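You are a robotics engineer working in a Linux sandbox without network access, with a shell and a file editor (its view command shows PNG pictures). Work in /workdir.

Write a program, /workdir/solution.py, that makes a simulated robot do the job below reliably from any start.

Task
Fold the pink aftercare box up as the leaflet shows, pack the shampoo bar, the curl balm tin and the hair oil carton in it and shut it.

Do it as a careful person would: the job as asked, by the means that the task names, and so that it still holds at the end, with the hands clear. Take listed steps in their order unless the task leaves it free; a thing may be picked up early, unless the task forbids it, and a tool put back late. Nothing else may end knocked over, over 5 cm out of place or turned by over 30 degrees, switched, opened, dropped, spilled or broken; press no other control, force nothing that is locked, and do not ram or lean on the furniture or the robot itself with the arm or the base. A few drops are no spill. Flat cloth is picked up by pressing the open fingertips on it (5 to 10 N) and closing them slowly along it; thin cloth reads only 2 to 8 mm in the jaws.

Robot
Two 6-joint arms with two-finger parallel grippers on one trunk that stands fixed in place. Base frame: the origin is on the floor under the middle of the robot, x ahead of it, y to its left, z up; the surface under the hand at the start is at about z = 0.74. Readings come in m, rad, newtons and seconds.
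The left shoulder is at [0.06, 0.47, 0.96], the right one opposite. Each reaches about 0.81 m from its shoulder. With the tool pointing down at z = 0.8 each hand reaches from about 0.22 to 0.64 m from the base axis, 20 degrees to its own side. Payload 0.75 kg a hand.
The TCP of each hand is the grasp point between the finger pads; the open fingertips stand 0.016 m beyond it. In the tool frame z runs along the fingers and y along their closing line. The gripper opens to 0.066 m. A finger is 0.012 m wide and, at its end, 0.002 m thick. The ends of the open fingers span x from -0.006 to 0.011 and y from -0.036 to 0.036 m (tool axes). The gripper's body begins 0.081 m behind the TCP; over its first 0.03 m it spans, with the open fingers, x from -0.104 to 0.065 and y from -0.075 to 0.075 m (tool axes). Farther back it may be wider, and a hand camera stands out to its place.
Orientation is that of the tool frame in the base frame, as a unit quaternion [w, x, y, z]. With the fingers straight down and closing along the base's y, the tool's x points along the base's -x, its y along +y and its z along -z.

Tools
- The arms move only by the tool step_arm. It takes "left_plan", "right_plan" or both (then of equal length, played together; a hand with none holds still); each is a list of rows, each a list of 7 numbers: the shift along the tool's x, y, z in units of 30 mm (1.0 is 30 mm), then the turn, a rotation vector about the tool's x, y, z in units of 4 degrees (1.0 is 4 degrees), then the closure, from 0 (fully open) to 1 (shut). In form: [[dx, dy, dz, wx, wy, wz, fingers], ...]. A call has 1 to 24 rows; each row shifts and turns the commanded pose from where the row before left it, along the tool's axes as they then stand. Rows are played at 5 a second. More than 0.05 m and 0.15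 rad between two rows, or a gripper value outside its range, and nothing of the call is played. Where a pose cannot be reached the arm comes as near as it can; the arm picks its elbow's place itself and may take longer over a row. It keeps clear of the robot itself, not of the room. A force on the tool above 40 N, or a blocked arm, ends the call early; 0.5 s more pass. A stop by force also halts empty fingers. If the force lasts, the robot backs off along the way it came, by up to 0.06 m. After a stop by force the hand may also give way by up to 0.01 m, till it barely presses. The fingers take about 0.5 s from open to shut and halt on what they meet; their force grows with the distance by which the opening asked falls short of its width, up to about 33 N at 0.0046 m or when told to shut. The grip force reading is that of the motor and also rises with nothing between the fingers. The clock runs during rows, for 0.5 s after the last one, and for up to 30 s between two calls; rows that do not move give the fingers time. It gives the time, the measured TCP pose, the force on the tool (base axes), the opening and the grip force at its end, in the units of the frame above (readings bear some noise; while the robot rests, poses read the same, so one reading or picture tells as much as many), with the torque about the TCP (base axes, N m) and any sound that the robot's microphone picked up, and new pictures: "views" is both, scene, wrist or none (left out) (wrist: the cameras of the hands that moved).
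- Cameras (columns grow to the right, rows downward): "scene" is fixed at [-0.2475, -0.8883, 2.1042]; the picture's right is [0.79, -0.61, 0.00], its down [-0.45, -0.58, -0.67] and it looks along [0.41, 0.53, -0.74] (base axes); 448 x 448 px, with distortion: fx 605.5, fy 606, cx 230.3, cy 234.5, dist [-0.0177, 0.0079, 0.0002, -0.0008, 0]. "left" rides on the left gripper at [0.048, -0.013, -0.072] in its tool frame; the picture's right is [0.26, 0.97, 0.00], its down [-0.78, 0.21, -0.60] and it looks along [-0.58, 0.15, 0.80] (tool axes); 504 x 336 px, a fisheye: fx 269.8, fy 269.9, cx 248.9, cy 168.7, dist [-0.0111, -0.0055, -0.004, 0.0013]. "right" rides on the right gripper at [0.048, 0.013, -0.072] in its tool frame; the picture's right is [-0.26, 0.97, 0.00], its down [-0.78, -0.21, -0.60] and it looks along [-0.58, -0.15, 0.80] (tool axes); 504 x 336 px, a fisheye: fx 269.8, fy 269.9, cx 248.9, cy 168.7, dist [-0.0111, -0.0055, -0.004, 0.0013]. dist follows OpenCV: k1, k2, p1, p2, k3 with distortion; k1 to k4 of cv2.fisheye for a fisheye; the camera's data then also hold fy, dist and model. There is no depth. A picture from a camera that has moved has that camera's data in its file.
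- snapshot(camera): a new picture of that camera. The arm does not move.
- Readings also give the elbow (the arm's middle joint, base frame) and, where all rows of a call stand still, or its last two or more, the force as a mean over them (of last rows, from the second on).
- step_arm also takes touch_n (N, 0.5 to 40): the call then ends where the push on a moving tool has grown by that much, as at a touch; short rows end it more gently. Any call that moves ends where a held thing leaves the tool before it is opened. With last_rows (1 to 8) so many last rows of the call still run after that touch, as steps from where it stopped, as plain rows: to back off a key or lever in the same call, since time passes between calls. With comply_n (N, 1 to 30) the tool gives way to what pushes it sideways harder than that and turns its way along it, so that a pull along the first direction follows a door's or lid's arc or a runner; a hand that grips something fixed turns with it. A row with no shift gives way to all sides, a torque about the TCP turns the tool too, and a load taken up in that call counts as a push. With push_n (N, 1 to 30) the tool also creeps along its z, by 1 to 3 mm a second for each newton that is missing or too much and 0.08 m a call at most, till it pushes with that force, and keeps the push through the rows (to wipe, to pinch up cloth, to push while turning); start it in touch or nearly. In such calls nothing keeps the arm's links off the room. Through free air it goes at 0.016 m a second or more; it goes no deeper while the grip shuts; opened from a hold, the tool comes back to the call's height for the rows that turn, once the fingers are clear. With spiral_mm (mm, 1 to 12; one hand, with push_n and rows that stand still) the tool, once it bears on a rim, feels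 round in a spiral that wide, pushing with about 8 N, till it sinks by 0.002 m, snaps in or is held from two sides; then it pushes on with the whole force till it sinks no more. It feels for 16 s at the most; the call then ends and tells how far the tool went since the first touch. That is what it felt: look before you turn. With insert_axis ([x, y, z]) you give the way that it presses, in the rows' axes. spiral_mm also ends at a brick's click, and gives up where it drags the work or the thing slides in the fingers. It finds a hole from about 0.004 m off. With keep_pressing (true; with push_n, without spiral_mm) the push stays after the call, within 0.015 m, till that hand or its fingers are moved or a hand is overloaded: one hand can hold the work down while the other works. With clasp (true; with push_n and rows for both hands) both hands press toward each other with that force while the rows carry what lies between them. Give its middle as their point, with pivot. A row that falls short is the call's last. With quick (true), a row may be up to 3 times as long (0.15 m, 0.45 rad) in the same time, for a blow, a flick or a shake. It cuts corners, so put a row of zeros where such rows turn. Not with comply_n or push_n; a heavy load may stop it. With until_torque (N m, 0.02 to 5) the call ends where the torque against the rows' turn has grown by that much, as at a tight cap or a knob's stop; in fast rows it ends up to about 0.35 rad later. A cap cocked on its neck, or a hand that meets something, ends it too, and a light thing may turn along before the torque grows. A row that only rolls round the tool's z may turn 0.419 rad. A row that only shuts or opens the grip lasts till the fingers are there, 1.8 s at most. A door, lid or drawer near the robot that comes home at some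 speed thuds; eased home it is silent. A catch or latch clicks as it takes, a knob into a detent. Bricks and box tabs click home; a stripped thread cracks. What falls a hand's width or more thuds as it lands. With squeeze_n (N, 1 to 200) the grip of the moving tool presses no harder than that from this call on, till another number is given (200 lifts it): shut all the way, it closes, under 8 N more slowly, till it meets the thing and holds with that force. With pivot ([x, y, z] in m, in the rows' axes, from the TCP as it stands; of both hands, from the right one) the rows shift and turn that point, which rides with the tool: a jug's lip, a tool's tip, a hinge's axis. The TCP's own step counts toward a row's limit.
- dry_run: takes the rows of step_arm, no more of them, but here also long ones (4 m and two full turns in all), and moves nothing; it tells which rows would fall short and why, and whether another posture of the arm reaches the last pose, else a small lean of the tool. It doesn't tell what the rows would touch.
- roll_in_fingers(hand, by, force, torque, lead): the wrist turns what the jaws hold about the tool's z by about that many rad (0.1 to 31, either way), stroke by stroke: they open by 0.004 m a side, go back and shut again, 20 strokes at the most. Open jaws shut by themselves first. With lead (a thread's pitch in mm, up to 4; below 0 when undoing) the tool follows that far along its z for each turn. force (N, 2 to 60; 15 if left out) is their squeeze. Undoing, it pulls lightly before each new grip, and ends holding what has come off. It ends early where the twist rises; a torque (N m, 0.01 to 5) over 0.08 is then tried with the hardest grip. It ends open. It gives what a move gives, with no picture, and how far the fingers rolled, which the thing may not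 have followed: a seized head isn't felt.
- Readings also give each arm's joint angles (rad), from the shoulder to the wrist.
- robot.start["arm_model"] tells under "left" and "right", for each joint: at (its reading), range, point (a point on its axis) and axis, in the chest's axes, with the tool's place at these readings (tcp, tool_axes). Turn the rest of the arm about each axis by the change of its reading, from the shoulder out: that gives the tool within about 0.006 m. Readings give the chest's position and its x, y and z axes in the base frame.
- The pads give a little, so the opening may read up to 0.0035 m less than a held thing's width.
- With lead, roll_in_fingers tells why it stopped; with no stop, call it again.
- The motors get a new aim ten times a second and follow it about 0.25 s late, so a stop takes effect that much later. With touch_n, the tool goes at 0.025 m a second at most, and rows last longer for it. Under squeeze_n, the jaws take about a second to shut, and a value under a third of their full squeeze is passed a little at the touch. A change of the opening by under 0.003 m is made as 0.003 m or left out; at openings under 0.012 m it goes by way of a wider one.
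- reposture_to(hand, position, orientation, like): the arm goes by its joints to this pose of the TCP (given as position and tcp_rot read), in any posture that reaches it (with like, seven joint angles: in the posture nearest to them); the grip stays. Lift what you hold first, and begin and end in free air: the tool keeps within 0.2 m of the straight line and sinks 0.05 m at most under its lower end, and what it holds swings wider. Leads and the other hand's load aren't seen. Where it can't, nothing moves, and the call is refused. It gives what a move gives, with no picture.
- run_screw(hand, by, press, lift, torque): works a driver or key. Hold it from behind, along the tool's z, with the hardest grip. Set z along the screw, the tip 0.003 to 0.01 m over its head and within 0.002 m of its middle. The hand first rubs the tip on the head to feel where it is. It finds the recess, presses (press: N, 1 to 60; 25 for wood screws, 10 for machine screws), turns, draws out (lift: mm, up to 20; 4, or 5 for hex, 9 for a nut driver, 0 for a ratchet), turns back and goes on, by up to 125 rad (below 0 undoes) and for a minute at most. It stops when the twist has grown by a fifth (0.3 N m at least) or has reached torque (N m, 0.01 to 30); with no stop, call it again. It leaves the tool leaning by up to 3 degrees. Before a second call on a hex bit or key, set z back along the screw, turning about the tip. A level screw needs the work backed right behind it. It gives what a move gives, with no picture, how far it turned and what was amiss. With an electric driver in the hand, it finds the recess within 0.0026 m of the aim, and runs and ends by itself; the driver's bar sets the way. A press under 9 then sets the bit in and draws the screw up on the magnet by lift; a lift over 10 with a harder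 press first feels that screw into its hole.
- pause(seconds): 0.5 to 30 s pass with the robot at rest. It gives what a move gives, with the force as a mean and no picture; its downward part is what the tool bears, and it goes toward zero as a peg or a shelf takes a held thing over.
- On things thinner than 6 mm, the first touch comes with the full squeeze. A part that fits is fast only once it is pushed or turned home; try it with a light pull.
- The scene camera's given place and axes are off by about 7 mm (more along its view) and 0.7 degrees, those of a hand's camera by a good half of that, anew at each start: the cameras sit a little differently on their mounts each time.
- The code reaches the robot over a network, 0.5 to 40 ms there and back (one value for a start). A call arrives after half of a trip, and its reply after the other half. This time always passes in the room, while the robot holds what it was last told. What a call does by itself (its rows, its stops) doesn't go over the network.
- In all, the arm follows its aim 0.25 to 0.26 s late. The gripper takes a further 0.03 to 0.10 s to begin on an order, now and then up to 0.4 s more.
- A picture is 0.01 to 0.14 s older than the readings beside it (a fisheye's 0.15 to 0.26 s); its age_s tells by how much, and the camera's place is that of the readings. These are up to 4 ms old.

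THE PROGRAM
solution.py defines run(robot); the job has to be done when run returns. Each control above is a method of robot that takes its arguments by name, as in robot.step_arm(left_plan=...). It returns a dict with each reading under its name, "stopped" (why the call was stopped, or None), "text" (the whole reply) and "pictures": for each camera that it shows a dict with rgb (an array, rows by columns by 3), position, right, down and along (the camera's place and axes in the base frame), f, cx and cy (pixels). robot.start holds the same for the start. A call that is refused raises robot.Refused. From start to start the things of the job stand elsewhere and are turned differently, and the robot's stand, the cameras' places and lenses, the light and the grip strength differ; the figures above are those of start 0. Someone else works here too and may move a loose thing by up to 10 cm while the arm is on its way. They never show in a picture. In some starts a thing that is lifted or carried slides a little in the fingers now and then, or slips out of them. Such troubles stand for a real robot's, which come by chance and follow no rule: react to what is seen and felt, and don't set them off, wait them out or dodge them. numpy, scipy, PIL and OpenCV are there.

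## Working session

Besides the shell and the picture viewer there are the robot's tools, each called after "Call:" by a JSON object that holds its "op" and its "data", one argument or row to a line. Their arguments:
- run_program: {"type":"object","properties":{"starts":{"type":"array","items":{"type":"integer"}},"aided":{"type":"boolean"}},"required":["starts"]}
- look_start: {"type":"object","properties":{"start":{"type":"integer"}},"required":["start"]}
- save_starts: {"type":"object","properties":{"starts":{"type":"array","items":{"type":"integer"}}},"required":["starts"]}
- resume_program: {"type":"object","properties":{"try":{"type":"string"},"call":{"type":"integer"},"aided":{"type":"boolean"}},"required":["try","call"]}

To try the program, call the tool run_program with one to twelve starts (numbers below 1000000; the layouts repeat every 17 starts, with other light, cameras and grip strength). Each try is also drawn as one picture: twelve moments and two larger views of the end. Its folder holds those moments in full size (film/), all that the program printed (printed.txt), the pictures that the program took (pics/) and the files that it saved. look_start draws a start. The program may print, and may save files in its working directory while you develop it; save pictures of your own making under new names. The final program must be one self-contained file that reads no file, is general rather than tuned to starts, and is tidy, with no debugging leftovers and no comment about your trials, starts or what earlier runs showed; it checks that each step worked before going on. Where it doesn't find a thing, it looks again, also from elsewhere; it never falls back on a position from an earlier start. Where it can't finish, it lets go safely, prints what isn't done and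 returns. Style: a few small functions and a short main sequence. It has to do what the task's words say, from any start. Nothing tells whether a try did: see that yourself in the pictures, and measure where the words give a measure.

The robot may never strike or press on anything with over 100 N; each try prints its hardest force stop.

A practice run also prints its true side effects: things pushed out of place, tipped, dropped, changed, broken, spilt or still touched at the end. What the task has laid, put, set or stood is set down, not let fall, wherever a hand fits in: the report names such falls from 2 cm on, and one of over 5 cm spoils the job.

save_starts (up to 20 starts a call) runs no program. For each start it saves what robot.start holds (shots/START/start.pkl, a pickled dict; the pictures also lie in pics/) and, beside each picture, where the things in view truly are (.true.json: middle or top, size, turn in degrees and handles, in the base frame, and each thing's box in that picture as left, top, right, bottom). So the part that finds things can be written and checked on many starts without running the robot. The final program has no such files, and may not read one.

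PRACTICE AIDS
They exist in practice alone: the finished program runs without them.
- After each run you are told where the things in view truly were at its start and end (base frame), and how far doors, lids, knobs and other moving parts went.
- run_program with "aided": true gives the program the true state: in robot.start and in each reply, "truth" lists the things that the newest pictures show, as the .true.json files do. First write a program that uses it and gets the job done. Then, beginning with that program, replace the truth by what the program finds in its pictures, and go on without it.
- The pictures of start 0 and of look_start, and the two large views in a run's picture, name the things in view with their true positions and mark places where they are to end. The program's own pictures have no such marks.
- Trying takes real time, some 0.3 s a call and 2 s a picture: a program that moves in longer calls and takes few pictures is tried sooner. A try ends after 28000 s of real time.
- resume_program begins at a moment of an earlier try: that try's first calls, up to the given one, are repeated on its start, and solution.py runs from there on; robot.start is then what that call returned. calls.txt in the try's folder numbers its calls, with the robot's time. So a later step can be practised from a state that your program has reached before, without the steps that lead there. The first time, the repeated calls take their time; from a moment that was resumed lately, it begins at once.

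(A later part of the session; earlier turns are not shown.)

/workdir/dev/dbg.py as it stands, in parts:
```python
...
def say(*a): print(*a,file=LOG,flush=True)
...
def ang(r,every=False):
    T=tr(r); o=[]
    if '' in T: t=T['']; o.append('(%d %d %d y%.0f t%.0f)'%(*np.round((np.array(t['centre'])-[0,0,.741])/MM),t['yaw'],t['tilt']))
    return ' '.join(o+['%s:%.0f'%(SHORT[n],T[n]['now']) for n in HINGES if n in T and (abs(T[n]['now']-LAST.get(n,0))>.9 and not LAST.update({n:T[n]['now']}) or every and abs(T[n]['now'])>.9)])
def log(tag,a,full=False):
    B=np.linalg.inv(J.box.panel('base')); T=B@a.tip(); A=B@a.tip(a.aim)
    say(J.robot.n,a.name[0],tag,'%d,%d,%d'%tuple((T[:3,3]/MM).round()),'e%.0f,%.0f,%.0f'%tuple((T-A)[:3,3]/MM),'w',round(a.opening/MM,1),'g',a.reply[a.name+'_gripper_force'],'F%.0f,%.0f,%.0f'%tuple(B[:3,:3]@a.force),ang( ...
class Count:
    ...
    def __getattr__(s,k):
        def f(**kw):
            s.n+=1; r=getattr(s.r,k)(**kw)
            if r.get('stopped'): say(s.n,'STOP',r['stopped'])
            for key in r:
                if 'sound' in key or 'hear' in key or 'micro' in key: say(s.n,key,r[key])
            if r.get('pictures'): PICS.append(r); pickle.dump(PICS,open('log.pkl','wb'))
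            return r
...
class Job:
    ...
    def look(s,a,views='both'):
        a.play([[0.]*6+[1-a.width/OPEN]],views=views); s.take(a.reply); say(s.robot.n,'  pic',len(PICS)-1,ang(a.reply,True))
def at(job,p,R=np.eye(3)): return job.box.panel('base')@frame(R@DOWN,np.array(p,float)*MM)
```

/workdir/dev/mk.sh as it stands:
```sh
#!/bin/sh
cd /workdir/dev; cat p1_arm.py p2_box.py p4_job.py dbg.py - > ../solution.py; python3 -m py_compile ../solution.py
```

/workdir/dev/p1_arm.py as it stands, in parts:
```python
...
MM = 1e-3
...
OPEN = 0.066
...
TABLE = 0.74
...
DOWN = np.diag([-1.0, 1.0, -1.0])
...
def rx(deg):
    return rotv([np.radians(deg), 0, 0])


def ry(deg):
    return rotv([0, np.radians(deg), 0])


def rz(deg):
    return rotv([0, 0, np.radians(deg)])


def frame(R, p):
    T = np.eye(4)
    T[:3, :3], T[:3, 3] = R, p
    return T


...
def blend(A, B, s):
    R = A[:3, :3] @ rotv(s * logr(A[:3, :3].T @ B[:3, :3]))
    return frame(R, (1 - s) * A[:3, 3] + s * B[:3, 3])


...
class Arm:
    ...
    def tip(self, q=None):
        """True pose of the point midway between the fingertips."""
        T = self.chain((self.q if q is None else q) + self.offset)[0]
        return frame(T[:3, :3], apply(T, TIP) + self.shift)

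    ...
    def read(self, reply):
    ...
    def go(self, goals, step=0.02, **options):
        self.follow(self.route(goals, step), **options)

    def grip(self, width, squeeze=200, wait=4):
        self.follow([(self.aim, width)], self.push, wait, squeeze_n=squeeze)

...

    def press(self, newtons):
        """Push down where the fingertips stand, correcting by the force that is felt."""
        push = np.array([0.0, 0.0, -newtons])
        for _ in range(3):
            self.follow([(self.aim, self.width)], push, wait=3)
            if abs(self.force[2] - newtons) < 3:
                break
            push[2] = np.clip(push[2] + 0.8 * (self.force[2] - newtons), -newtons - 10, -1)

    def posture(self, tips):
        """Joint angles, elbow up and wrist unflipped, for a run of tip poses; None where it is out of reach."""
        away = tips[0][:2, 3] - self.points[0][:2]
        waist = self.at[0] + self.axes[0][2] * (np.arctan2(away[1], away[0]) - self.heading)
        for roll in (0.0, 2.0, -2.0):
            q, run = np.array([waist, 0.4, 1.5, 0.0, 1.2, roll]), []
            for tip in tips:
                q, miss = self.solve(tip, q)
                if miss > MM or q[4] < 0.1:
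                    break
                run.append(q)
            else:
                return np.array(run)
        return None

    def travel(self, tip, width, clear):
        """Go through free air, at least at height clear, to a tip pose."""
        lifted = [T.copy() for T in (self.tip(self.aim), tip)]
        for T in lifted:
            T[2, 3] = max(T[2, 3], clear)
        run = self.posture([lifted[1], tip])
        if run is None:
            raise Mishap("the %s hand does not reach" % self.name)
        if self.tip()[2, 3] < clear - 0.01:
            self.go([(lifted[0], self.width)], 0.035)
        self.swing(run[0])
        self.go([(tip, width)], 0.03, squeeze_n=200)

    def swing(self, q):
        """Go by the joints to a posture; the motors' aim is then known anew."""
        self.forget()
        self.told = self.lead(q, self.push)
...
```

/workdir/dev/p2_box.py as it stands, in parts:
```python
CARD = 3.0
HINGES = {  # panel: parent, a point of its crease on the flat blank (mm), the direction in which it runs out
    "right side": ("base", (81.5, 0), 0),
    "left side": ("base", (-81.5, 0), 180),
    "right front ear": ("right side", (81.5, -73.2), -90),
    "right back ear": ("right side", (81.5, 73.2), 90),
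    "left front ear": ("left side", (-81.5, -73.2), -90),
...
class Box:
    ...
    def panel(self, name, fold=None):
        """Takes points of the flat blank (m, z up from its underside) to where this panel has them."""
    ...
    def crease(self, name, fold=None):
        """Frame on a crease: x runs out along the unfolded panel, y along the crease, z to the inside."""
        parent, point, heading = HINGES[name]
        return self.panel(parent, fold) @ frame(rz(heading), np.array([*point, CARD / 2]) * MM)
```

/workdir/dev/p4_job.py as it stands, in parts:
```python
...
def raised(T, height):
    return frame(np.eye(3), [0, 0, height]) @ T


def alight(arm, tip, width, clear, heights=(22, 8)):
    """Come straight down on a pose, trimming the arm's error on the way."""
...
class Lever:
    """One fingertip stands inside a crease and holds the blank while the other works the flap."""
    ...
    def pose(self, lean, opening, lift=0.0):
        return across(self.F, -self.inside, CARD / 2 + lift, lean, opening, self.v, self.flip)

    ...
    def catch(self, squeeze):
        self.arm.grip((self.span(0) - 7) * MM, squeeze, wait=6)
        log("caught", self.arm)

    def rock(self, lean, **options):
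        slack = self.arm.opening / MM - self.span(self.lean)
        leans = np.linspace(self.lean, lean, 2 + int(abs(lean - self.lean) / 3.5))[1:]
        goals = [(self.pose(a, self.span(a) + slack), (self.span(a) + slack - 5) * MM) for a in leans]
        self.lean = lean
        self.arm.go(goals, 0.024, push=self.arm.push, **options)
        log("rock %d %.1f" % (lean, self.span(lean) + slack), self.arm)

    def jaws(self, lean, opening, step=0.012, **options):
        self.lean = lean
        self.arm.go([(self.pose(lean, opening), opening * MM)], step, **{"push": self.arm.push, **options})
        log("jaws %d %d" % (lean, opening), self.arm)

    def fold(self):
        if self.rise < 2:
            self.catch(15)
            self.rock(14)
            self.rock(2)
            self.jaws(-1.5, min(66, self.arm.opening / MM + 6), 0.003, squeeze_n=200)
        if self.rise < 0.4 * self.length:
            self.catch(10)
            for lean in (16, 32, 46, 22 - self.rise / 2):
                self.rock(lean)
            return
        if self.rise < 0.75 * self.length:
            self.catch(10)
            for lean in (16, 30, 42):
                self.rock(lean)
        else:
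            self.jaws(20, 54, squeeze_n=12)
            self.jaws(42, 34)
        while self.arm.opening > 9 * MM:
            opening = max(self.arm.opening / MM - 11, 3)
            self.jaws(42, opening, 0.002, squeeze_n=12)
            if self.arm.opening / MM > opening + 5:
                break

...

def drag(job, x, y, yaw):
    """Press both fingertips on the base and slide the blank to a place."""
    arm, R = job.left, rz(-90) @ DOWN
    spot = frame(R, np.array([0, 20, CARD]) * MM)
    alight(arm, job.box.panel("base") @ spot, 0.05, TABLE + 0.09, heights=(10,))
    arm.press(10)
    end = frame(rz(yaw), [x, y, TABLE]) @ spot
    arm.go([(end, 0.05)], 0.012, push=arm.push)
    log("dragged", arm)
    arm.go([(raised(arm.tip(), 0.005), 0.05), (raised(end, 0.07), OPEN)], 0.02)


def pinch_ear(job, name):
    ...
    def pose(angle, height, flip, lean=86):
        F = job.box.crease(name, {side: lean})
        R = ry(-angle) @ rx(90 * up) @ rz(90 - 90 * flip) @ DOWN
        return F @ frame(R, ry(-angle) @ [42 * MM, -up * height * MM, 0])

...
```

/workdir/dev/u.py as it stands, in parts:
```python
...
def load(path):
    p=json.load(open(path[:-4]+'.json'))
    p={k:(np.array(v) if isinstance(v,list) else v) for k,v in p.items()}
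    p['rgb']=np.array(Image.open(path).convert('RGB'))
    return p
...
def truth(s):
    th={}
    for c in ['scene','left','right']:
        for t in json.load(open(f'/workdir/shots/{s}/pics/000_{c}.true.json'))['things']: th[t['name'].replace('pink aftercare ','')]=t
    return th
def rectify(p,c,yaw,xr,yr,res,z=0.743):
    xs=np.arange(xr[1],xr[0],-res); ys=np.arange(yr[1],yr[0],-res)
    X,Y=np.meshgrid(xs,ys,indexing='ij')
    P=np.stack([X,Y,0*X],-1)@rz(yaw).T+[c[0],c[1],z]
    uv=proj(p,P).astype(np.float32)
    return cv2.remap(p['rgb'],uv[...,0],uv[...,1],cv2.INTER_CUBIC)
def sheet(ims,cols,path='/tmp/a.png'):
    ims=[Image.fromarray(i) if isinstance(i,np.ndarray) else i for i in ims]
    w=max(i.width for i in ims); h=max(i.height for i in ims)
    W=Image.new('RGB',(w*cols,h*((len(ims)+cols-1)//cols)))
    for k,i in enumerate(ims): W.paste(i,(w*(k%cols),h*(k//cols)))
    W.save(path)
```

```bash
cd /workdir/dev; ./lg
```

```text
11 l dragged 4,53,3 e-6,-11,-0 w 50.3 g 0.9 F1,-8,8 (382 94 0 y5 t0)
13   pic 0 (381 96 1 y5 t0)
22 l caught 102,0,1 e-3,-0,-1 w 57.8 g 12.6 F0,-1,29 (382 96 0 y5 t0)
23 l rock 14 57.5 100,-1,9 e0,-1,-1 w 56.7 g 13.1 F4,-5,26 (382 96 0 y5 t0) rsi:19
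24 l rock 2 57.0 101,0,4 e1,-0,-0 w 57.5 g 15.4 F-0,1,24 (382 96 0 y5 t0) rsi:6
25 l jaws -1 63 104,1,1 e-0,1,-1 w 65.7 g 0.0 F-4,3,24 (380 96 0 y5 t0) rsi:4
26 l caught 100,1,1 e-3,1,-1 w 57.8 g 8.2 F-5,3,27 (380 96 0 y5 t0)
27 l rock 16 57.4 98,0,10 e-1,0,-1 w 56.6 g 8.5 F1,-3,29 (380 96 0 y5 t0) rsi:25
28 l rock 32 55.3 94,-1,17 e-2,-1,-0 w 54.3 g 9.5 F-2,-1,31 (380 96 0 y5 t0) rsi:44
29 l rock 46 52.6 93,0,21 e2,-0,-1 w 48.4 g 5.6 F5,-5,22 (380 96 0 y5 t0) rsi:55
30 l rock 22 51.0 98,3,12 e3,3,-1 w 46.9 g 7.9 F1,1,22 (376 97 0 y6 t0) rsi:28
31 l jaws 22 50 99,4,13 e4,4,0 w 49.8 g 0.0 F-1,3,15 (376 97 0 y6 t0) rsi:25
33 l off 107,3,61 e3,3,-3 w 65.9 g 0.1 F-0,-1,-4 (375 98 1 y6 t0)
34   pic 1 (375 98 1 y6 t0) rsi:24
42 l caught 96,0,2 e-5,-0,-2 w 56.6 g 9.2 F-3,2,32 (375 98 0 y6 t0)
43 l rock 16 54.4 94,-1,10 e-1,-1,-1 w 53.8 g 7.5 F4,-4,31 (375 98 0 y6 t0) rsi:45
44 l rock 30 50.7 89,-1,16 e-1,-1,-0 w 49.6 g 8.0 F4,-7,26 (375 98 0 y6 t0) rsi:63
45 l rock 42 46.4 86,-2,18 e1,-2,-0 w 44.0 g 8.9 F5,-7,23 (375 98 0 y6 t0) rsi:78
46 l jaws 42 33 87,-1,18 e7,-1,4 w 42.8 g 9.9 F6,-4,26 (374 98 0 y6 t0) rsi:76
47 l jaws 42 46 88,0,19 e3,-0,0 w 45.8 g 0.1 F2,-0,14 (374 98 0 y6 t0) rsi:72
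49 l off 104,0,59 e3,0,-5 w 65.2 g 0.0 F-0,-1,-4 (371 99 1 y6 t0) rsi:39
50   pic 2 (371 99 1 y6 t0) rsi:39
59 l caught 90,-1,2 e-5,-1,-1 w 53.1 g 5.2 F-5,5,30 (375 97 0 y6 t0) rsi:47
60 l rock 16 47.4 84,-1,9 e-0,-1,-1 w 43.5 g 0.6 F1,-1,25 (375 97 0 y6 t0) rsi:75
61 l rock 30 35.9 77,-1,11 e-0,-1,-1 w 32.3 g 0.1 F-1,-1,22 (375 97 0 y6 t0) rsi:100
62 l rock 42 24.0 70,-2,9 e-1,-2,-2 w 18.6 g 0.2 F-1,2,22 (375 97 0 y6 t0) rsi:124
63 STOP stopped in row 5 (left hand): the held thing left the tool; the commanded pose is now the measured one
MISHAP stopped in row 5 (left hand): the held thing left the tool; the commanded pose is now the measured one
64 l jaws 42 12 71,0,8 e4,-0,1 w 11.9 g 0.1 F6,-5,6 (365 97 0 y6 t0) rsi:119 rfe:-1 rbe:-1
66 l off 96,-4,73 e2,-4,8 w 65.9 g 0.1 F1,-0,-3 (357 98 1 y5 t0) rsi:71
67   pic 3 (357 98 1 y5 t0) rsi:71 rfe:-1 rbe:-1
75 l jaws 20 54 72,1,12 e-2,1,-1 w 53.5 g 0.0 F-1,-2,32 (357 98 0 y5 t0) rsi:80
76 l jaws 42 34 59,0,14 e-2,0,-0 w 32.1 g 0.0 F-4,1,29 (357 98 0 y5 t0) rsi:121
77 l jaws 42 21 61,2,10 e4,2,0 w 19.7 g 0.0 F2,0,25 (357 98 0 y5 t0) rsi:132
78 l jaws 42 8 60,2,9 e8,2,3 w 14.8 g 9.0 F5,-3,25 (357 98 0 y5 t0) rsi:141 rfe:-11 rbe:-11
79 l jaws 42 18 61,2,10 e6,2,1 w 18.5 g 0.1 F3,1,10 (357 98 0 y5 t0) rsi:132 rfe:-1 rbe:-1
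81 l off 87,2,63 e5,2,-1 w 64.1 g 0.1 F-0,0,-3 (354 99 1 y5 t0) rsi:77
82   pic 4 (354 99 1 y5 t0) rsi:77 rfe:-1 rbe:-1
90 l dragged 25,22,3 e-11,-6,-0 w 49.7 g 0.1 F-7,2,8 (377 101 0 y6 t0)
92   pic 5 (378 102 1 y6 t0) rsi:76 rfe:-1 rbe:-1
102 l caught -102,1,2 e3,1,0 w 57.7 g 12.1 F-3,4,24 (378 102 0 y6 t0)
103 l rock 14 57.4 -101,2,10 e-1,2,-0 w 56.6 g 13.3 F-3,3,20 (378 102 0 y6 t0) lsi:19
104 l rock 2 56.9 -102,1,5 e-2,1,1 w 57.3 g 15.5 F-3,3,28 (378 102 0 y6 t0) lsi:5
105 l jaws -1 63 -104,1,2 e-1,1,0 w 65.2 g 0.0 F-2,2,28 (379 102 0 y6 t0) lsi:4
106 l caught -101,1,2 e3,1,0 w 57.4 g 9.4 F-2,3,23 (379 101 0 y6 t0)
107 l rock 16 57.0 -99,1,11 e0,1,-0 w 56.1 g 7.9 F-4,4,21 (379 101 0 y6 t0) lsi:25
108 l rock 32 54.8 -96,2,17 e-1,2,-0 w 52.4 g 6.6 F-4,2,21 (379 101 0 y6 t0) lsi:42
109 l rock 46 50.7 -95,2,20 e-6,2,-1 w 46.9 g 4.5 F-7,6,23 (381 102 0 y6 t0) lsi:51
110 l rock 22 49.5 -101,1,12 e-6,1,-0 w 46.8 g 8.8 F-4,2,26 (381 102 0 y6 t0) lsi:27
111 l jaws 22 50 -102,1,13 e-6,1,0 w 48.7 g 0.0 F-4,2,21 (381 102 0 y6 t0) lsi:22
113 l off -105,0,60 e-0,0,-4 w 65.9 g 0.1 F-0,-1,-4 (384 102 1 y6 t0)
114   pic 6 (384 102 1 y6 t0) rsi:76 lsi:22 rfe:-1
124 l caught -99,1,3 e3,1,-0 w 56.4 g 9.1 F0,-0,21 (383 102 0 y6 t0)
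125 l rock 16 54.4 -96,1,10 e-1,1,-0 w 54.0 g 9.3 F-4,4,22 (383 102 0 y6 t0) lsi:41
126 l rock 32 50.8 -93,1,16 e-2,1,-0 w 49.8 g 6.9 F-4,5,24 (383 102 0 y6 t0) lsi:61
127 l rock 46 46.3 -91,1,20 e-6,1,0 w 44.2 g 8.1 F-8,5,25 (383 102 0 y6 t0) lsi:74
128 STOP stopped in row 6 (left hand): the force on the tool passed its limit at 40 N (the readings are from after the stop); the commanded pose is now the measured one
MISHAP stopped in row 6 (left hand): the force on the tool passed its limit at 40 N (the readings are from after the stop); the commanded pose is now the measured one
129 l jaws 12 48 -96,-3,9 e-4,-3,1 w 47.0 g 0.0 F-2,-2,12 (392 101 0 y7 t0) lsi:29
131 l off -99,-3,69 e2,-3,5 w 65.9 g 0.1 F1,0,-4 (398 102 0 y7 t0)
132   pic 7 (398 102 0 y7 t0) rsi:76 lsi:29 rfe:-1
140 l caught -94,2,3 e5,2,-0 w 53.1 g 4.9 F2,0,28 (398 101 0 y7 t0) lsi:36
141 l rock 16 50.1 -90,3,9 e1,3,-1 w 45.5 g 0.0 F-4,6,27 (398 101 0 y7 t0) lsi:62
142 l rock 30 41.5 -83,3,12 e1,3,-2 w 35.3 g 0.0 F-3,4,26 (398 101 0 y7 t0) lsi:88
143 l rock 42 31.2 -77,3,11 e1,3,-2 w 24.6 g 0.1 F-4,5,29 (398 101 0 y7 t0) lsi:111
144 l jaws 42 13 -73,3,7 e-1,3,-1 w 11.6 g 0.1 F-3,4,32 (397 101 0 y7 t0) lsi:128
145 l jaws 42 3 -76,2,5 e-8,2,1 w 4.9 g 10.1 F-12,12,36 (398 101 0 y7 t0) lsi:135 lfe:-2 lbe:-2
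146 STOP stopped in row 1 (left hand): the force on the tool passed its limit at 40 N (the readings are from after the stop); the commanded pose is now the measured one
```

```bash
cd /workdir/dev
python3 - <<'E'
s=open('p4_job.py').read()
a=s.index('    def fold(self):'); b=s.index('def drag')
s=s[:a]+'''    def press(self, newtons):
        self.arm.push = self.arm.push * newtons / max(self.arm.force[2], 10)

    def upright(self, lean):
        arm = self.arm
        self.jaws(self.lean, min(66, arm.opening / MM + 4), push=(0, 0, -8), squeeze_n=200)
        arm.go([(self.pose(0.6 * self.lean, 58), 58 * MM), (self.pose(lean, 66), OPEN)], 0.01, push=arm.push)
        self.lean = lean
        log("upright", arm)

    def shut(self):
        """Close the jaws step by step; tells whether they came all the way."""
        while self.arm.opening > 11 * MM:
            opening = max(self.arm.opening / MM - 10, 6)
            self.jaws(42, opening, 0.002, squeeze_n=10)
            if self.arm.opening / MM > opening + 4:
                return self.arm.opening < 25 * MM
        return True

    def fold(self):
        if self.rise < 2:
            self.arm.press(23)
            self.catch(15)
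            self.rock(14)
            self.rock(2)
            self.jaws(-1.5, min(66, self.arm.opening / MM + 6), 0.003, squeeze_n=200)
        if self.rise < 0.33 * self.length:
            self.arm.press(19)
            self.catch(9)
            self.rock(16)
            self.rock(32)
            self.rock(46, squeeze_n=6)
            self.upright(0)
            self.rise = 0.42 * self.length
        for _ in range(2):
            self.arm.press(19)
            if self.rise < 0.75 * self.length:
                self.catch(9)
                for lean in (16, 30, 42):
                    self.rock(lean)
            else:
                self.jaws(20, 54, squeeze_n=10)
                self.jaws(42, 34)
            if self.shut():
                break
            self.upright(0)
            self.rise = 0.62 * self.length

    def leave(self):
        self.upright(2)
        self.arm.go([(self.pose(2, 66, 6), OPEN), (self.pose(2, 66, 60), OPEN)], 0.015)
        log("off", self.arm)

    def run(self):
        alight(self.arm, self.pose(self.lean, 66), OPEN, TABLE + 0.09)
        try:
            self.fold()
        except Mishap as e:
            say("MISHAP", e)
        self.leave()


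'''+s[b:]
s=s.replace('''    def press(self, newtons):
        self.arm.push = self.arm.push * newtons / max(self.arm.force[2], 10)

''','')
open('p4_job.py','w').write(s)
E
cat > flap.txt <<'E'
def flap(job,name,L,v,flip,goal):
    for i in range(4):
        before=job.box.fold[name]
        if before>goal: break
        Lever(job.left,job.box.crease(name),L,before,v,flip).run()
        job.look(job.left,'both')
        if before>55: break
E
(cat flap.txt; cat <<'E'
N0=144
def run(robot):
    job=Job(robot); a=job.left
    l=Lever(a,job.box.crease('left side'),49.3,29,0,-1); l.lean=42; l.leave(); job.look(a)
    say('SIDES DONE',job.robot.n)
    a.travel(at(job,[60,200,110]),OPEN,.85); job.look(a)
    flap(job,'right lid wing',41.4,14,1,99)
    pinch_ear(job,'right back ear')
E
) | ./mk.sh
```

```text
(no output)
```

Call:
{"op": "resume_program", "data": {
  "try": "022_start7",
  "call": 144,
  "aided": true
}}

```text
start 7: the program ran to its end; ended at 346 s after 81 calls; force stops 1, the hardest at 40 N; side effects: none; picture: runs/023_start7/film.png
truly, at the start (base frame, m): pink aftercare box middle [0.379, 0.065, 0.741], turned 5.0 degrees; shampoo bar middle [0.49, -0.268, 0.754], turned 107.0 degrees; pink aftercare box inside top [0.379, 0.067, 0.743], turned 5.0 degrees; curl balm tin middle [0.414, -0.286, 0.754], turned 95.0 degrees; hair oil carton middle [0.343, -0.302, 0.754], turned 100.0 degrees; pink aftercare box left side middle [0.273, 0.056, 0.741], turned to -0.0 degrees (shut 90.0, open 0.0); pink aftercare box back wall middle [0.37, 0.166, 0.741], turned to -0.0 degrees (shut 90.0, open 0.0); pink aftercare box left back ear middle [0.265, 0.156, 0.741], turned to 0.0 degrees (shut 90.0, open 0.0); pink aftercare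 box front wall middle [0.388, -0.036, 0.741], turned to -0.0 degrees (shut 90.0, open 0.0); pink aftercare box right side middle [0.485, 0.075, 0.741], turned to -0.0 degrees (shut 90.0, open 0.0); pink aftercare box left front ear middle [0.283, -0.046, 0.741], turned to -0.0 degrees (shut 90.0, open 0.0); pink aftercare box wall top middle [0.391, -0.064, 0.741], turned to -0.0 degrees (shut 90.0, open 0.0); pink aftercare box right back ear middle [0.476, 0.175, 0.741], turned to 0.0 degrees (shut 90.0, open 0.0); goods tray middle [0.417, -0.285, 0.745], turned 103.0 degrees; pink aftercare box inner wall middle [0.393, -0.091, 0.741], turned to 0.0 degrees (shut 90.0, open 0.0); pink aftercare box right front ear middle [0.494, -0.028, 0.741], turned to -0.0 degrees (shut 90.0, open 0.0)
truly, at the end (base frame, m): pink aftercare box middle [0.433, 0.078, 0.742], turned 39.0 degrees; shampoo bar middle [0.49, -0.268, 0.754], turned 107.0 degrees; pink aftercare box inside top [0.432, 0.079, 0.743], turned 39.0 degrees; curl balm tin middle [0.414, -0.286, 0.754], turned 95.0 degrees; hair oil carton middle [0.343, -0.302, 0.754], turned 100.0 degrees; pink aftercare box right back ear middle [0.428, 0.182, 0.771], turned to 67.3 degrees (shut 90.0, open 0.0); pink aftercare box back wall middle [0.369, 0.156, 0.742], turned to -0.1 degrees (shut 90.0, open 0.0); pink aftercare box right side middle [0.501, 0.133, 0.766], turned to 77.0 degrees (shut 90.0, open 0.0); pink aftercare box right lid wing middle [0.366, 0.282, 0.76], turned to 88.2 degrees (shut 90.0, open 0.0); pink aftercare box lid middle [0.308, 0.231, 0.741], turned to 0.0 degrees (shut 90.0, open 0.0); pink aftercare box left back ear middle [0.299, 0.098, 0.764], turned to 0.1 degrees (shut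 90.0, open 0.0); pink aftercare box left side middle [0.363, 0.021, 0.764], turned to 67.7 degrees (shut 90.0, open 0.0); pink aftercare box right front ear middle [0.566, 0.054, 0.765], turned to -1.1 degrees (shut 90.0, open 0.0); pink aftercare box left lid wing middle [0.232, 0.172, 0.742], turned to 0.1 degrees (shut 90.0, open 0.0); pink aftercare box front wall middle [0.498, 0.0, 0.742], turned to 0.6 degrees (shut 90.0, open 0.0); goods tray middle [0.417, -0.285, 0.745], turned 103.0 degrees
truly, parts that move: pink aftercare box left side turns from 90 (shut) to 0 (open) degrees: -0 at the start, -0 to 128 on the way, 67.7 at the end; pink aftercare box back wall turns from 90 (shut) to 0 (open) degrees: -0 at the start, -1 to 0.1 on the way, -0.1 at the end; pink aftercare box left back ear turns from 90 (shut) to 0 (open) degrees: 0 at the start, 0 to 0.1 on the way, 0.1 at the end; pink aftercare box front wall turns from 90 (shut) to 0 (open) degrees: -0 at the start, -0 to 1.2 on the way, 0.6 at the end; pink aftercare box right side turns from 90 (shut) to 0 (open) degrees: -0 at the start, -0 to 140.6 on the way, 77 at the end; pink aftercare box left front ear turns from 90 (shut) to 0 (open) degrees: -0 at the start, -0 to -0 on the way, 0 at the end; pink aftercare box wall top turns from 90 (shut) to 0 (open) degrees: -0 at the start, -0 to -0 on the way, -0 at the end; pink aftercare box right back ear turns from 90 (shut) to 0 (open) degrees: 0 at the start, -10.9 to 133.5 on the way, 67.3 at the end
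```

```bash
cd /workdir/dev; ./lg
```

```text
147 l jaws 42 17 -72,2,9 e1,2,0 w 16.7 g 0.1 F-0,3,16 (399 100 0 y7 t0) rsi:76 lsi:120 rfe:-1 rbe:-1
148 l upright -95,-1,5 e4,-1,1 w 65.0 g 0.1 F2,-2,15 (402 98 0 y7 t0) lsi:68
149 l off -99,1,63 e1,1,-1 w 65.1 g 0.0 F0,-1,-3 (401 99 1 y7 t0)
150   pic 0 (401 99 1 y7 t0) rsi:76 lsi:68 rbe:-1
SIDES DONE 150
154   pic 1 (401 99 1 y7 t0) rsi:76 lsi:68 rbe:-1
162 l caught 88,211,0 e-5,0,-2 w 55.6 g 12.6 F-5,2,31 (401 99 1 y7 t0)
163 l rock 14 54.9 86,211,9 e-0,-0,-1 w 54.3 g 12.9 F2,-1,29 (401 99 1 y7 t0) rlw:23
164 l rock 2 55.0 87,211,3 e0,0,-1 w 55.3 g 16.5 F1,0,20 (401 99 1 y7 t0) rlw:7
165 l jaws -1 61 88,212,0 e-2,1,-2 w 61.0 g 0.1 F-3,1,24 (400 99 1 y7 t0) rlw:6
168 l caught 86,211,1 e-4,0,-2 w 55.4 g 8.6 F-3,2,23 (400 99 1 y7 t0)
169 l rock 16 54.4 84,211,9 e-2,-0,-1 w 53.9 g 8.5 F-1,0,22 (400 99 1 y7 t0) rlw:28
170 l rock 32 51.1 81,210,16 e-0,-1,-1 w 47.7 g 4.9 F1,1,16 (400 99 1 y7 t0) rlw:48
171 STOP stopped in row 5 (left hand): the held thing left the tool; the commanded pose is now the measured one
MISHAP stopped in row 5 (left hand): the held thing left the tool; the commanded pose is now the measured one
172 l jaws 46 41 76,211,19 e2,0,1 w 41.3 g 0.0 F2,-0,3 (395 99 1 y9 t0) rlw:23
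173 l upright 88,213,3 e-4,2,-1 w 65.7 g 1.0 F-6,5,7 (392 99 1 y10 t0)
174 l off 92,210,67 e0,-1,3 w 65.4 g 0.0 F1,-1,-4 (392 99 1 y10 t0)
175   pic 2 (392 99 1 y10 t0) rsi:76 lsi:68 rbe:-1 rlw:23
183 l caught 85,211,2 e-4,0,-1 w 57.3 g 9.3 F-0,-1,26 (392 99 1 y10 t0)
184 l rock 16 53.7 82,211,10 e-0,-0,-1 w 53.3 g 6.5 F-0,-1,29 (392 99 1 y10 t0) rlw:47
185 l rock 30 48.1 78,210,15 e0,-1,-0 w 45.5 g 6.1 F4,-3,16 (392 98 1 y10 t0) rlw:67
186 l rock 42 39.8 74,210,17 e2,-1,1 w 39.8 g 7.5 F8,-2,16 (392 98 1 y10 t0) rlw:83
187 l jaws 42 29 74,210,17 e6,-1,4 w 39.8 g 7.5 F5,-1,24 (392 98 1 y10 t0)
188 l jaws 42 43 74,211,18 e1,-0,-0 w 42.6 g 0.0 F3,-1,9 (391 99 1 y10 t0) rlw:78
189 l upright 89,213,3 e-0,2,-0 w 65.5 g 0.0 F-1,1,12 (389 99 1 y10 t0) rlw:43
191 l caught 80,213,1 e-9,2,-2 w 47.0 g 3.2 F-5,2,28 (389 99 1 y10 t0)
192 l rock 16 40.9 74,212,7 e-2,1,-1 w 37.0 g 0.3 F-2,0,28 (389 99 1 y10 t0) rlw:69
193 l rock 30 28.7 66,211,9 e-3,0,-2 w 22.5 g 0.0 F-2,1,21 (389 99 1 y10 t0) rlw:103
194 l rock 42 12.3 62,211,6 e1,0,-1 w 8.0 g 2.7 F5,-2,17 (389 99 1 y10 t0) rlw:133
195 l jaws 42 12 63,211,7 e2,0,-0 w 11.2 g 0.1 F2,1,11 (389 99 1 y10 t0) rlw:124
196 l upright 90,213,4 e0,2,-0 w 65.5 g 0.2 F0,1,10 (387 99 1 y10 t0) rlw:67
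197 l off 90,214,63 e1,3,-1 w 65.9 g 0.0 F0,-1,-4 (386 100 1 y11 t0)
198   pic 3 (386 100 1 y11 t0) rsi:76 lsi:68 rbe:-1 rlw:67
206 l jaws 20 54 70,211,12 e1,-0,-0 w 55.2 g 0.1 F1,-2,26 (386 100 1 y11 t0) rlw:72
207 l jaws 42 34 55,210,14 e-1,-1,-1 w 32.3 g 0.0 F-2,1,26 (386 100 1 y11 t0) rlw:119
208 l jaws 42 22 51,209,10 e-1,-2,-1 w 20.3 g 0.1 F1,-1,21 (386 100 1 y11 t0) rlw:140
209 l jaws 42 10 49,211,6 e1,0,-0 w 9.0 g 5.8 F5,-2,17 (385 101 1 y11 t0) rlw:161
210 l jaws 42 13 49,211,7 e1,0,0 w 12.0 g 0.2 F3,1,12 (385 101 1 y11 t0) rlw:155
211 l upright 76,213,4 e-1,2,-0 w 64.0 g 0.0 F-2,2,12 (383 101 1 y11 t0) rlw:88
212 l off 77,212,62 e0,1,-3 w 64.3 g 0.0 F-1,-1,-4 (383 101 1 y11 t0)
213   pic 4 (383 101 1 y11 t0) rsi:76 lsi:68 rbe:-1 rlw:88
ear pose [[-0.1908  0.9792 -0.0685  0.4431]
 [ 0.9816  0.1903 -0.0133  0.23  ]
 [ 0.     -0.0698 -0.9976  0.7714]]
219 l pinched 83,115,28 e-1,-0,-3 w 2.1 g 17.8 F-1,0,2 (383 101 1 y11 t0) rsi:85 rbe:-0
220 l turned 51,99,32 e1,1,-1 w 2.1 g 17.3 F1,-1,-3 (411 86 1 y27 t0) rbe:37
221 l turned 45,61,34 e2,1,-0 w 2.1 g 17.3 F-4,4,1 (434 79 2 y39 t1) rsi:86 rbe:79 bw:-1
222 l turned 72,32,33 e1,-1,1 w 2.1 g 17.4 F-6,5,1 (435 78 2 y39 t1) rbe:134 fw:1
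225   pic 5 (433 78 1 y39 t0) rsi:77 lsi:68 rfe:-1 rbe:67 rlw:88
```

```bash
cd /workdir/dev
cat top.py; python3 - <<'E'
from u import *
for s in range(17):
    th=truth(s); b=th.get('box'); t=th.get('goods tray')
    print(s,b and (b['centre'][:2],b['yaw']),t and (t['centre'][:2],t['yaw']),[k for k in th if not k.startswith('box') and k not in('goods tray','shampoo bar','curl balm tin','hair oil carton')])
E
```

```text
import sys
from u import *
ims=[]
for s in map(int,sys.argv[1:]):
    p=load(f'/workdir/shots/{s}/pics/000_scene.png')
    im=np.ascontiguousarray(rectify(p,(0,0),0,(0.0,.85),(-.55,.6),.002))
    for x in np.arange(0,.85,.1): cv2.line(im,(0,int((.85-x)/.002)),(8,int((.85-x)/.002)),(0,255,0)); cv2.putText(im,'%.1f'%x,(8,int((.85-x)/.002)),0,.35,(0,255,0))
    for y in np.arange(-.5,.6,.1): cv2.putText(im,'|%.1f'%y,(int((.6-y)/.002),10),0,.35,(0,255,0))
    cv2.putText(im,str(s),(40,40),0,.7,(255,255,0),2); ims.append(im)
sheet(ims,min(3,len(ims)))
0 ([0.457, 0.053], 24.0) ([0.467, -0.281], -107.0) []
1 ([0.371, 0.029], 13.0) None []
2 ([0.447, 0.147], -11.0) ([0.45, -0.181], 94.0) []
3 ([0.437, -0.007], -6.0) ([0.431, -0.323], 120.0) []
4 ([0.422, 0.079], 31.0) ([0.422, -0.303], -171.0) []
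5 ([0.388, 0.106], -8.0) ([0.419, -0.22], -151.0) []
6 ([0.47, 0.101], -11.0) ([0.459, -0.211], 71.0) []
7 ([0.379, 0.065], 5.0) ([0.417, -0.285], 103.0) []
8 ([0.477, 0.137], 24.0) ([0.438, -0.21], 82.0) []
9 ([0.495, 0.214], -8.0) ([0.519, -0.086], -74.0) []
10 ([0.441, 0.227], -9.0) ([0.37, -0.075], 104.0) []
11 ([0.423, 0.181], 24.0) ([0.405, -0.152], 104.0) []
12 ([0.43, 0.19], -2.0) ([0.405, -0.173], -101.0) []
13 ([0.388, 0.112], -11.0) ([0.417, -0.254], 113.0) []
14 ([0.381, 0.161], 21.0) ([0.396, -0.208], 159.0) []
15 ([0.446, 0.118], -6.0) ([0.383, -0.203], 163.0) []
16 ([0.406, 0.212], -2.0) None []
```

```bash
cd /workdir/dev; python3 - <<'E'
from u import *
ims=[]
for s in range(17):
    p=load(f'/workdir/shots/{s}/pics/000_scene.png')
    res=.0034
    im=np.ascontiguousarray(rectify(p,(0,0),0,(0.05,.85),(-.45,.7),res))
    px=lambda x,y:(int((.7-y)/res),int((.85-x)/res))
    cv2.rectangle(im,px(.385+.131,.17+.31),px(.385-.131,.17-.182),(0,255,0))
    cv2.putText(im,str(s),(5,20),0,.7,(255,255,0),2); ims.append(im)
sheet(ims,5)
E
```

```text
(no output)
```

View /tmp/a.png

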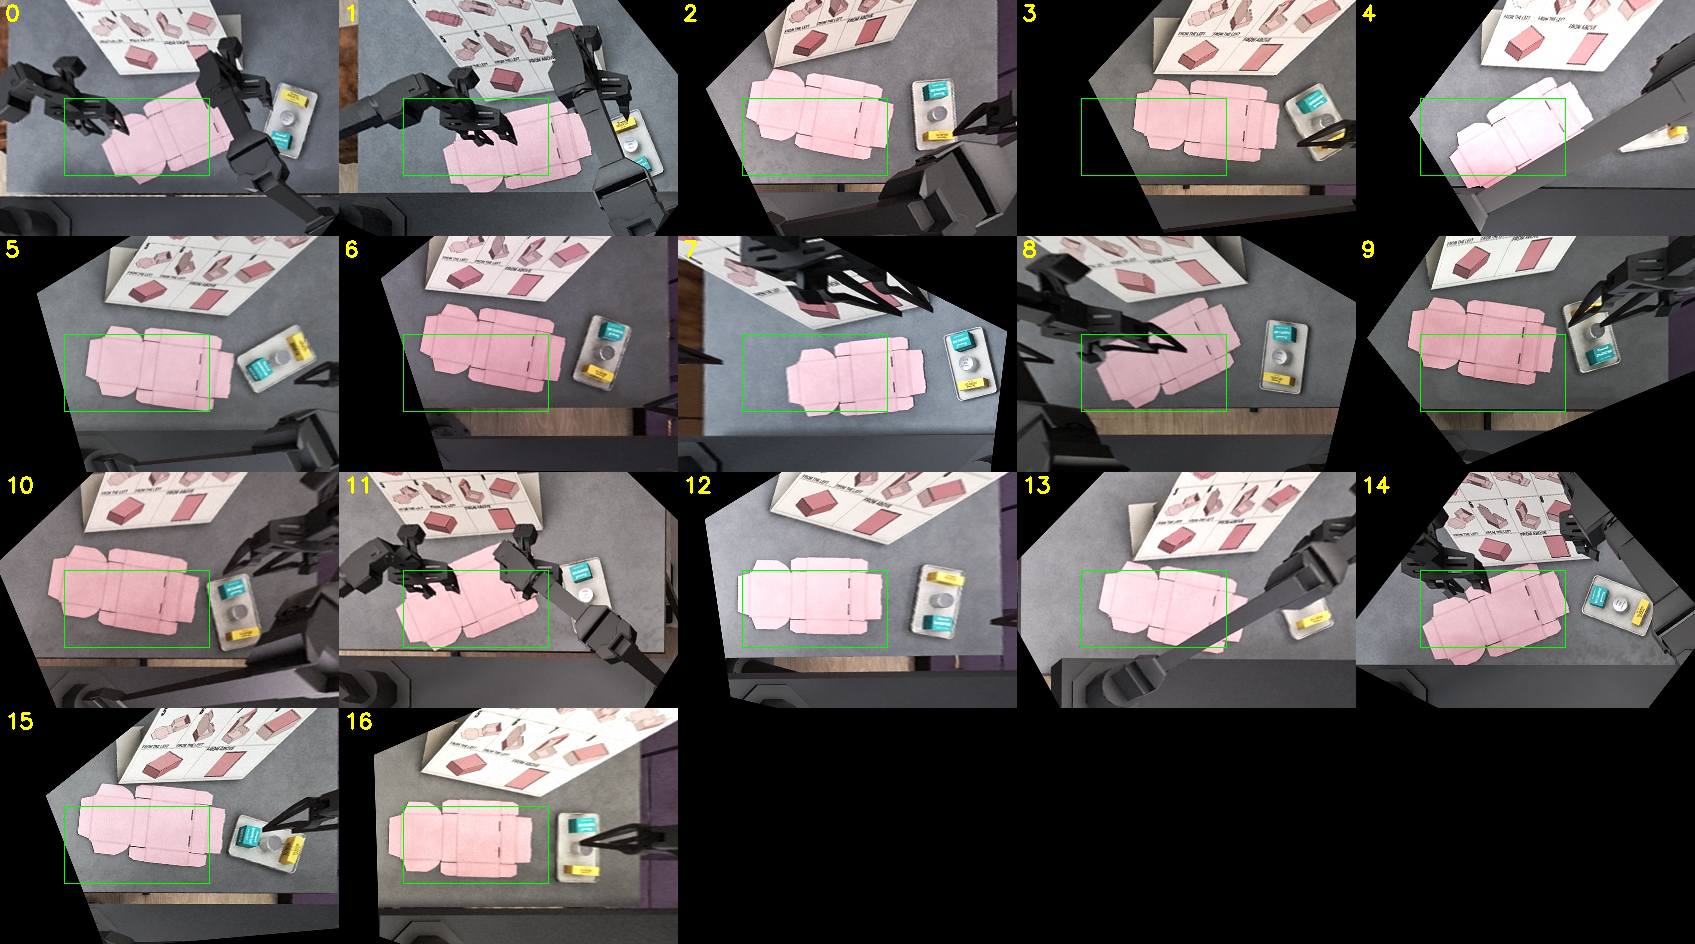

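```bash
cd /workdir/dev
python3 - <<'E'
s=open('p4_job.py').read()
s=s[:s.index('def drag')]+'''def pointing(heading, tilt, roll=0):
    """Tool axes for fingers that lean by tilt so as to point along heading (degrees)."""
    return rz(heading) @ ry(-tilt) @ rz(roll) @ DOWN


def on_box(job, point, R):
    return job.box.panel("base") @ frame(R, np.array(point, float) * MM)


def slide(arm, end, width):
    """Carry what lies under the fingertips to a pose, making up for the arm's give."""
    goal = end.copy()
    for _ in range(3):
        arm.go([(goal, width)], 0.012, push=arm.push)
        miss = (end - arm.tip())[:2, 3]
        log("slid", arm)
        if np.linalg.norm(miss) < 3 * MM:
            break
        goal[:2, 3] += miss
    arm.go([(raised(blend(goal, end, 0.7), 0.001), width)], push=arm.push / 2)


def drag(job, x, y, yaw):
    """Press both fingertips on the base and slide the blank to a place."""
    arm, spot = job.left, frame(pointing(-90, 0), np.array([0, 20, CARD]) * MM)
    alight(arm, job.box.panel("base") @ spot, 0.05, TABLE + 0.09, heights=(10,))
    arm.press(9)
    end = frame(rz(yaw), [x, y, TABLE]) @ spot
    slide(arm, end, 0.05)
    arm.go([(raised(end, 0.006), 0.05), (raised(end, 0.07), OPEN)], 0.02)


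def hold_down(job, arm, point, R, newtons, width=0.0):
    alight(arm, on_box(job, point, R), width, TABLE + 0.09, heights=(10,))
    arm.press(newtons)
    log("holds", arm)


def let_go(arm, height=0.08):
    here = arm.tip(arm.aim)
    arm.go([(raised(here, 0.006), arm.width), (raised(here, height), arm.width)], 0.03)


def pinch_ear(job, name):
    arm = job.left
    side = HINGES[name][0]
    up = 1 if (side == "right side") == ("back" in name) else -1
    F = job.box.crease(name, {side: 88})

    def pose(angle, height, flip):
        R = ry(-angle) @ rx(90 * up) @ rz(90 - 90 * flip) @ DOWN
        return F @ frame(R, ry(-angle) @ [44 * MM, -up * height * MM, 0])

    angles = np.linspace(0, 162, 10)
    runs = {flip: arm.posture([pose(a, 31, flip) for a in angles]) for flip in (1, -1)}
    flip = min((f for f in runs if runs[f] is not None), key=lambda f: np.abs(runs[f][:, 5]).max())
    say("flip", flip, runs[flip][[0, -1]].round(2).tolist(), [f for f in runs if runs[f] is None])
    alight(arm, pose(0, 31, flip), 44 * MM, TABLE + 0.09, heights=(30,))
    arm.grip(0, 15, wait=6)
    log("pinched", arm)
    arm.go([(pose(a, 31, flip), 0) for a in angles[1:]], 0.024)
    log("turned", arm)
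    arm.go([(pose(a, 31, flip), 0) for a in (144, 126, 108, 92)], 0.024)
    arm.go([(pose(90, 31, flip), 0.016), (pose(90, 36, flip), 0.02), (pose(90, 80, flip), 0.03)], 0.015, squeeze_n=200)
    log("left", arm)
'''
s=s.replace("self.rock(46, squeeze_n=6)","self.rock(44, squeeze_n=8)")
s=s.replace('log("caught", self.arm)','log("caught", self.arm, 1)').replace('+ slack), self.arm)','+ slack), self.arm, 1)').replace('(lean, opening), self.arm)','(lean, opening), self.arm, 1)').replace('log("upright", arm)','log("upright", arm, 1)')
open('p4_job.py','w').write(s)
s=open('dbg.py').read()
s=s.replace("def log(tag,a,full=False):\n","VERB=0\ndef log(tag,a,level=0):\n    if level>VERB: return\n")
s=s.replace("if r.get('stopped'):","s.peak=max(getattr(s,'peak',0),*[np.linalg.norm(r[h+'_ft_force']) for h in ('left','right')])\n            if r.get('stopped'):")
s=s.replace("len(PICS)-1,ang(a.reply,True))","len(PICS)-1,ang(a.reply,True),'peak %.0f'%s.robot.peak); s.robot.peak=0")
open('dbg.py','w').write(s)
E
(cat flap.txt; cat <<'E'
N0=0
def run(robot):
    job=Job(robot); a=job.left; b=job.right
    b.travel(frame(pointing(60,20),[.33,-.2,.88]),0,.9)
    drag(job,.39,.19,0); job.look(a,'scene')
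    flap(job,'right side',49.3,0,1,76)
    drag(job,.385,.19,0); job.look(a,'scene')
    flap(job,'left side',49.3,0,-1,76)
    say('SIDES DONE',job.robot.n)
    drag(job,.385,.19,0); job.look(a,'scene')
    for x,names in ((-62,('right back ear','right front ear')),(62,('left front ear','left back ear'))):
        hold_down(job,b,(x,-168,3),pointing(65,38),8)
        for n in names: pinch_ear(job,n); job.look(a)
        let_go(b)
    say('EARS DONE',job.robot.n)
E
) | ./mk.sh
```

```text
(no output)
```

Call:
{"op": "run_program", "data": {
  "starts": [7],
  "aided": true
}}

```text
start 7: the program crashed; ended at 1 s after 1 calls; force stops 0; side effects: none; picture: runs/024_start7/film.png
truly, at the start (base frame, m): pink aftercare box middle [0.379, 0.065, 0.741], turned 5.0 degrees; shampoo bar middle [0.49, -0.268, 0.754], turned 107.0 degrees; pink aftercare box inside top [0.379, 0.067, 0.743], turned 5.0 degrees; curl balm tin middle [0.414, -0.286, 0.754], turned 95.0 degrees; hair oil carton middle [0.343, -0.302, 0.754], turned 100.0 degrees; pink aftercare box left side middle [0.273, 0.056, 0.741], turned to -0.0 degrees (shut 90.0, open 0.0); pink aftercare box back wall middle [0.37, 0.166, 0.741], turned to -0.0 degrees (shut 90.0, open 0.0); pink aftercare box left back ear middle [0.265, 0.156, 0.741], turned to 0.0 degrees (shut 90.0, open 0.0); pink aftercare box front wall middle [0.388, -0.036, 0.741], turned to -0.0 degrees (shut 90.0, open 0.0); pink aftercare box right side middle [0.485, 0.075, 0.741], turned to -0.0 degrees (shut 90.0, open 0.0); pink aftercare box left front ear middle [0.283, -0.046, 0.741], turned to -0.0 degrees (shut 90.0, open 0.0); pink aftercare box wall top middle [0.391, -0.064, 0.741], turned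 to -0.0 degrees (shut 90.0, open 0.0); pink aftercare box right back ear middle [0.476, 0.175, 0.741], turned to 0.0 degrees (shut 90.0, open 0.0); goods tray middle [0.417, -0.285, 0.745], turned 103.0 degrees; pink aftercare box inner wall middle [0.393, -0.091, 0.741], turned to 0.0 degrees (shut 90.0, open 0.0); pink aftercare box right front ear middle [0.494, -0.028, 0.741], turned to -0.0 degrees (shut 90.0, open 0.0)
truly, at the end (base frame, m): pink aftercare box middle [0.379, 0.065, 0.741], turned 5.0 degrees; shampoo bar middle [0.49, -0.268, 0.754], turned 107.0 degrees; pink aftercare box inside top [0.379, 0.067, 0.743], turned 5.0 degrees; curl balm tin middle [0.414, -0.286, 0.754], turned 95.0 degrees; hair oil carton middle [0.343, -0.302, 0.754], turned 100.0 degrees; pink aftercare box left side middle [0.273, 0.056, 0.741], turned to -0.0 degrees (shut 90.0, open 0.0); pink aftercare box back wall middle [0.37, 0.166, 0.741], turned to -0.0 degrees (shut 90.0, open 0.0); pink aftercare box left back ear middle [0.265, 0.156, 0.741], turned to 0.0 degrees (shut 90.0, open 0.0); pink aftercare box front wall middle [0.388, -0.036, 0.741], turned to -0.0 degrees (shut 90.0, open 0.0); pink aftercare box right side middle [0.485, 0.075, 0.741], turned to -0.0 degrees (shut 90.0, open 0.0); pink aftercare box left front ear middle [0.283, -0.046, 0.741], turned to -0.0 degrees (shut 90.0, open 0.0); pink aftercare box wall top middle [0.391, -0.064, 0.741], turned to -0.0 degrees (shut 90.0, open 0.0); pink aftercare box right back ear middle [0.476, 0.175, 0.741], turned to 0.0 degrees (shut 90.0, open 0.0); goods tray middle [0.417, -0.285, 0.745], turned 103.0 degrees; pink aftercare box inner wall middle [0.393, -0.091, 0.741], turned to 0.0 degrees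 (shut 90.0, open 0.0); pink aftercare box right front ear middle [0.494, -0.028, 0.741], turned to -0.0 degrees (shut 90.0, open 0.0)
truly, parts that move: pink aftercare box left side turns from 90 (shut) to 0 (open) degrees: -0 at the start, -0 to -0 on the way, -0 at the end; pink aftercare box back wall turns from 90 (shut) to 0 (open) degrees: -0 at the start, -0 to -0 on the way, -0 at the end; pink aftercare box left back ear turns from 90 (shut) to 0 (open) degrees: 0 at the start, 0 to 0 on the way, 0 at the end; pink aftercare box front wall turns from 90 (shut) to 0 (open) degrees: -0 at the start, -0 to -0 on the way, -0 at the end; pink aftercare box right side turns from 90 (shut) to 0 (open) degrees: -0 at the start, -0 to -0 on the way, -0 at the end; pink aftercare box left front ear turns from 90 (shut) to 0 (open) degrees: -0 at the start, -0 to -0 on the way, -0 at the end; pink aftercare box wall top turns from 90 (shut) to 0 (open) degrees: -0 at the start, -0 to -0 on the way, -0 at the end; pink aftercare box right back ear turns from 90 (shut) to 0 (open) degrees: 0 at the start, 0 to 0 on the way, 0 at the end
Traceback (most recent call last):
  File "solution.py", line 510, in run
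    job=Job(robot); a=job.left; b=job.right
  File "solution.py", line 491, in __init__
    a.offset=np.radians(CAL[7,a.name][:6]); a.shift=np.array(CAL[7,a.name][12:])*MM; a.swing(a.q)
                                                                                     ~~~~~~~^^^^^
  File "solution.py", line 233, in swing
    self.read(self.robot.reposture_to(hand=self.name, position=T[:3, 3].tolist(), orientation=[w, x, y, z],
              ~~~~~~~~~~~~~~~~~~~~~~~^^^^^^^^^^^^^^^^^^^^^^^^^^^^^^^^^^^^^^^^^^^^^^^^^^^^^^^^^^^^^^^^^^^^^^
  File "solution.py", line 479, in f
    s.peak=max(getattr(s,'peak',0),*[np.linalg.norm(r[h+'_ft_force']) for h in ('left','right')])
           ~~~^^^^^^^^^^^^^^^^^^^^^^^^^^^^^^^^^^^^^^^^^^^^^^^^^^^^^^^^^^^^^^^^^^^^^^^^^^^^^^^^^^^
TypeError: '>' not supported between instances of 'float' and 'function'
```

```bash
cd /workdir/dev; ./lg
```

```text
(no output)
```

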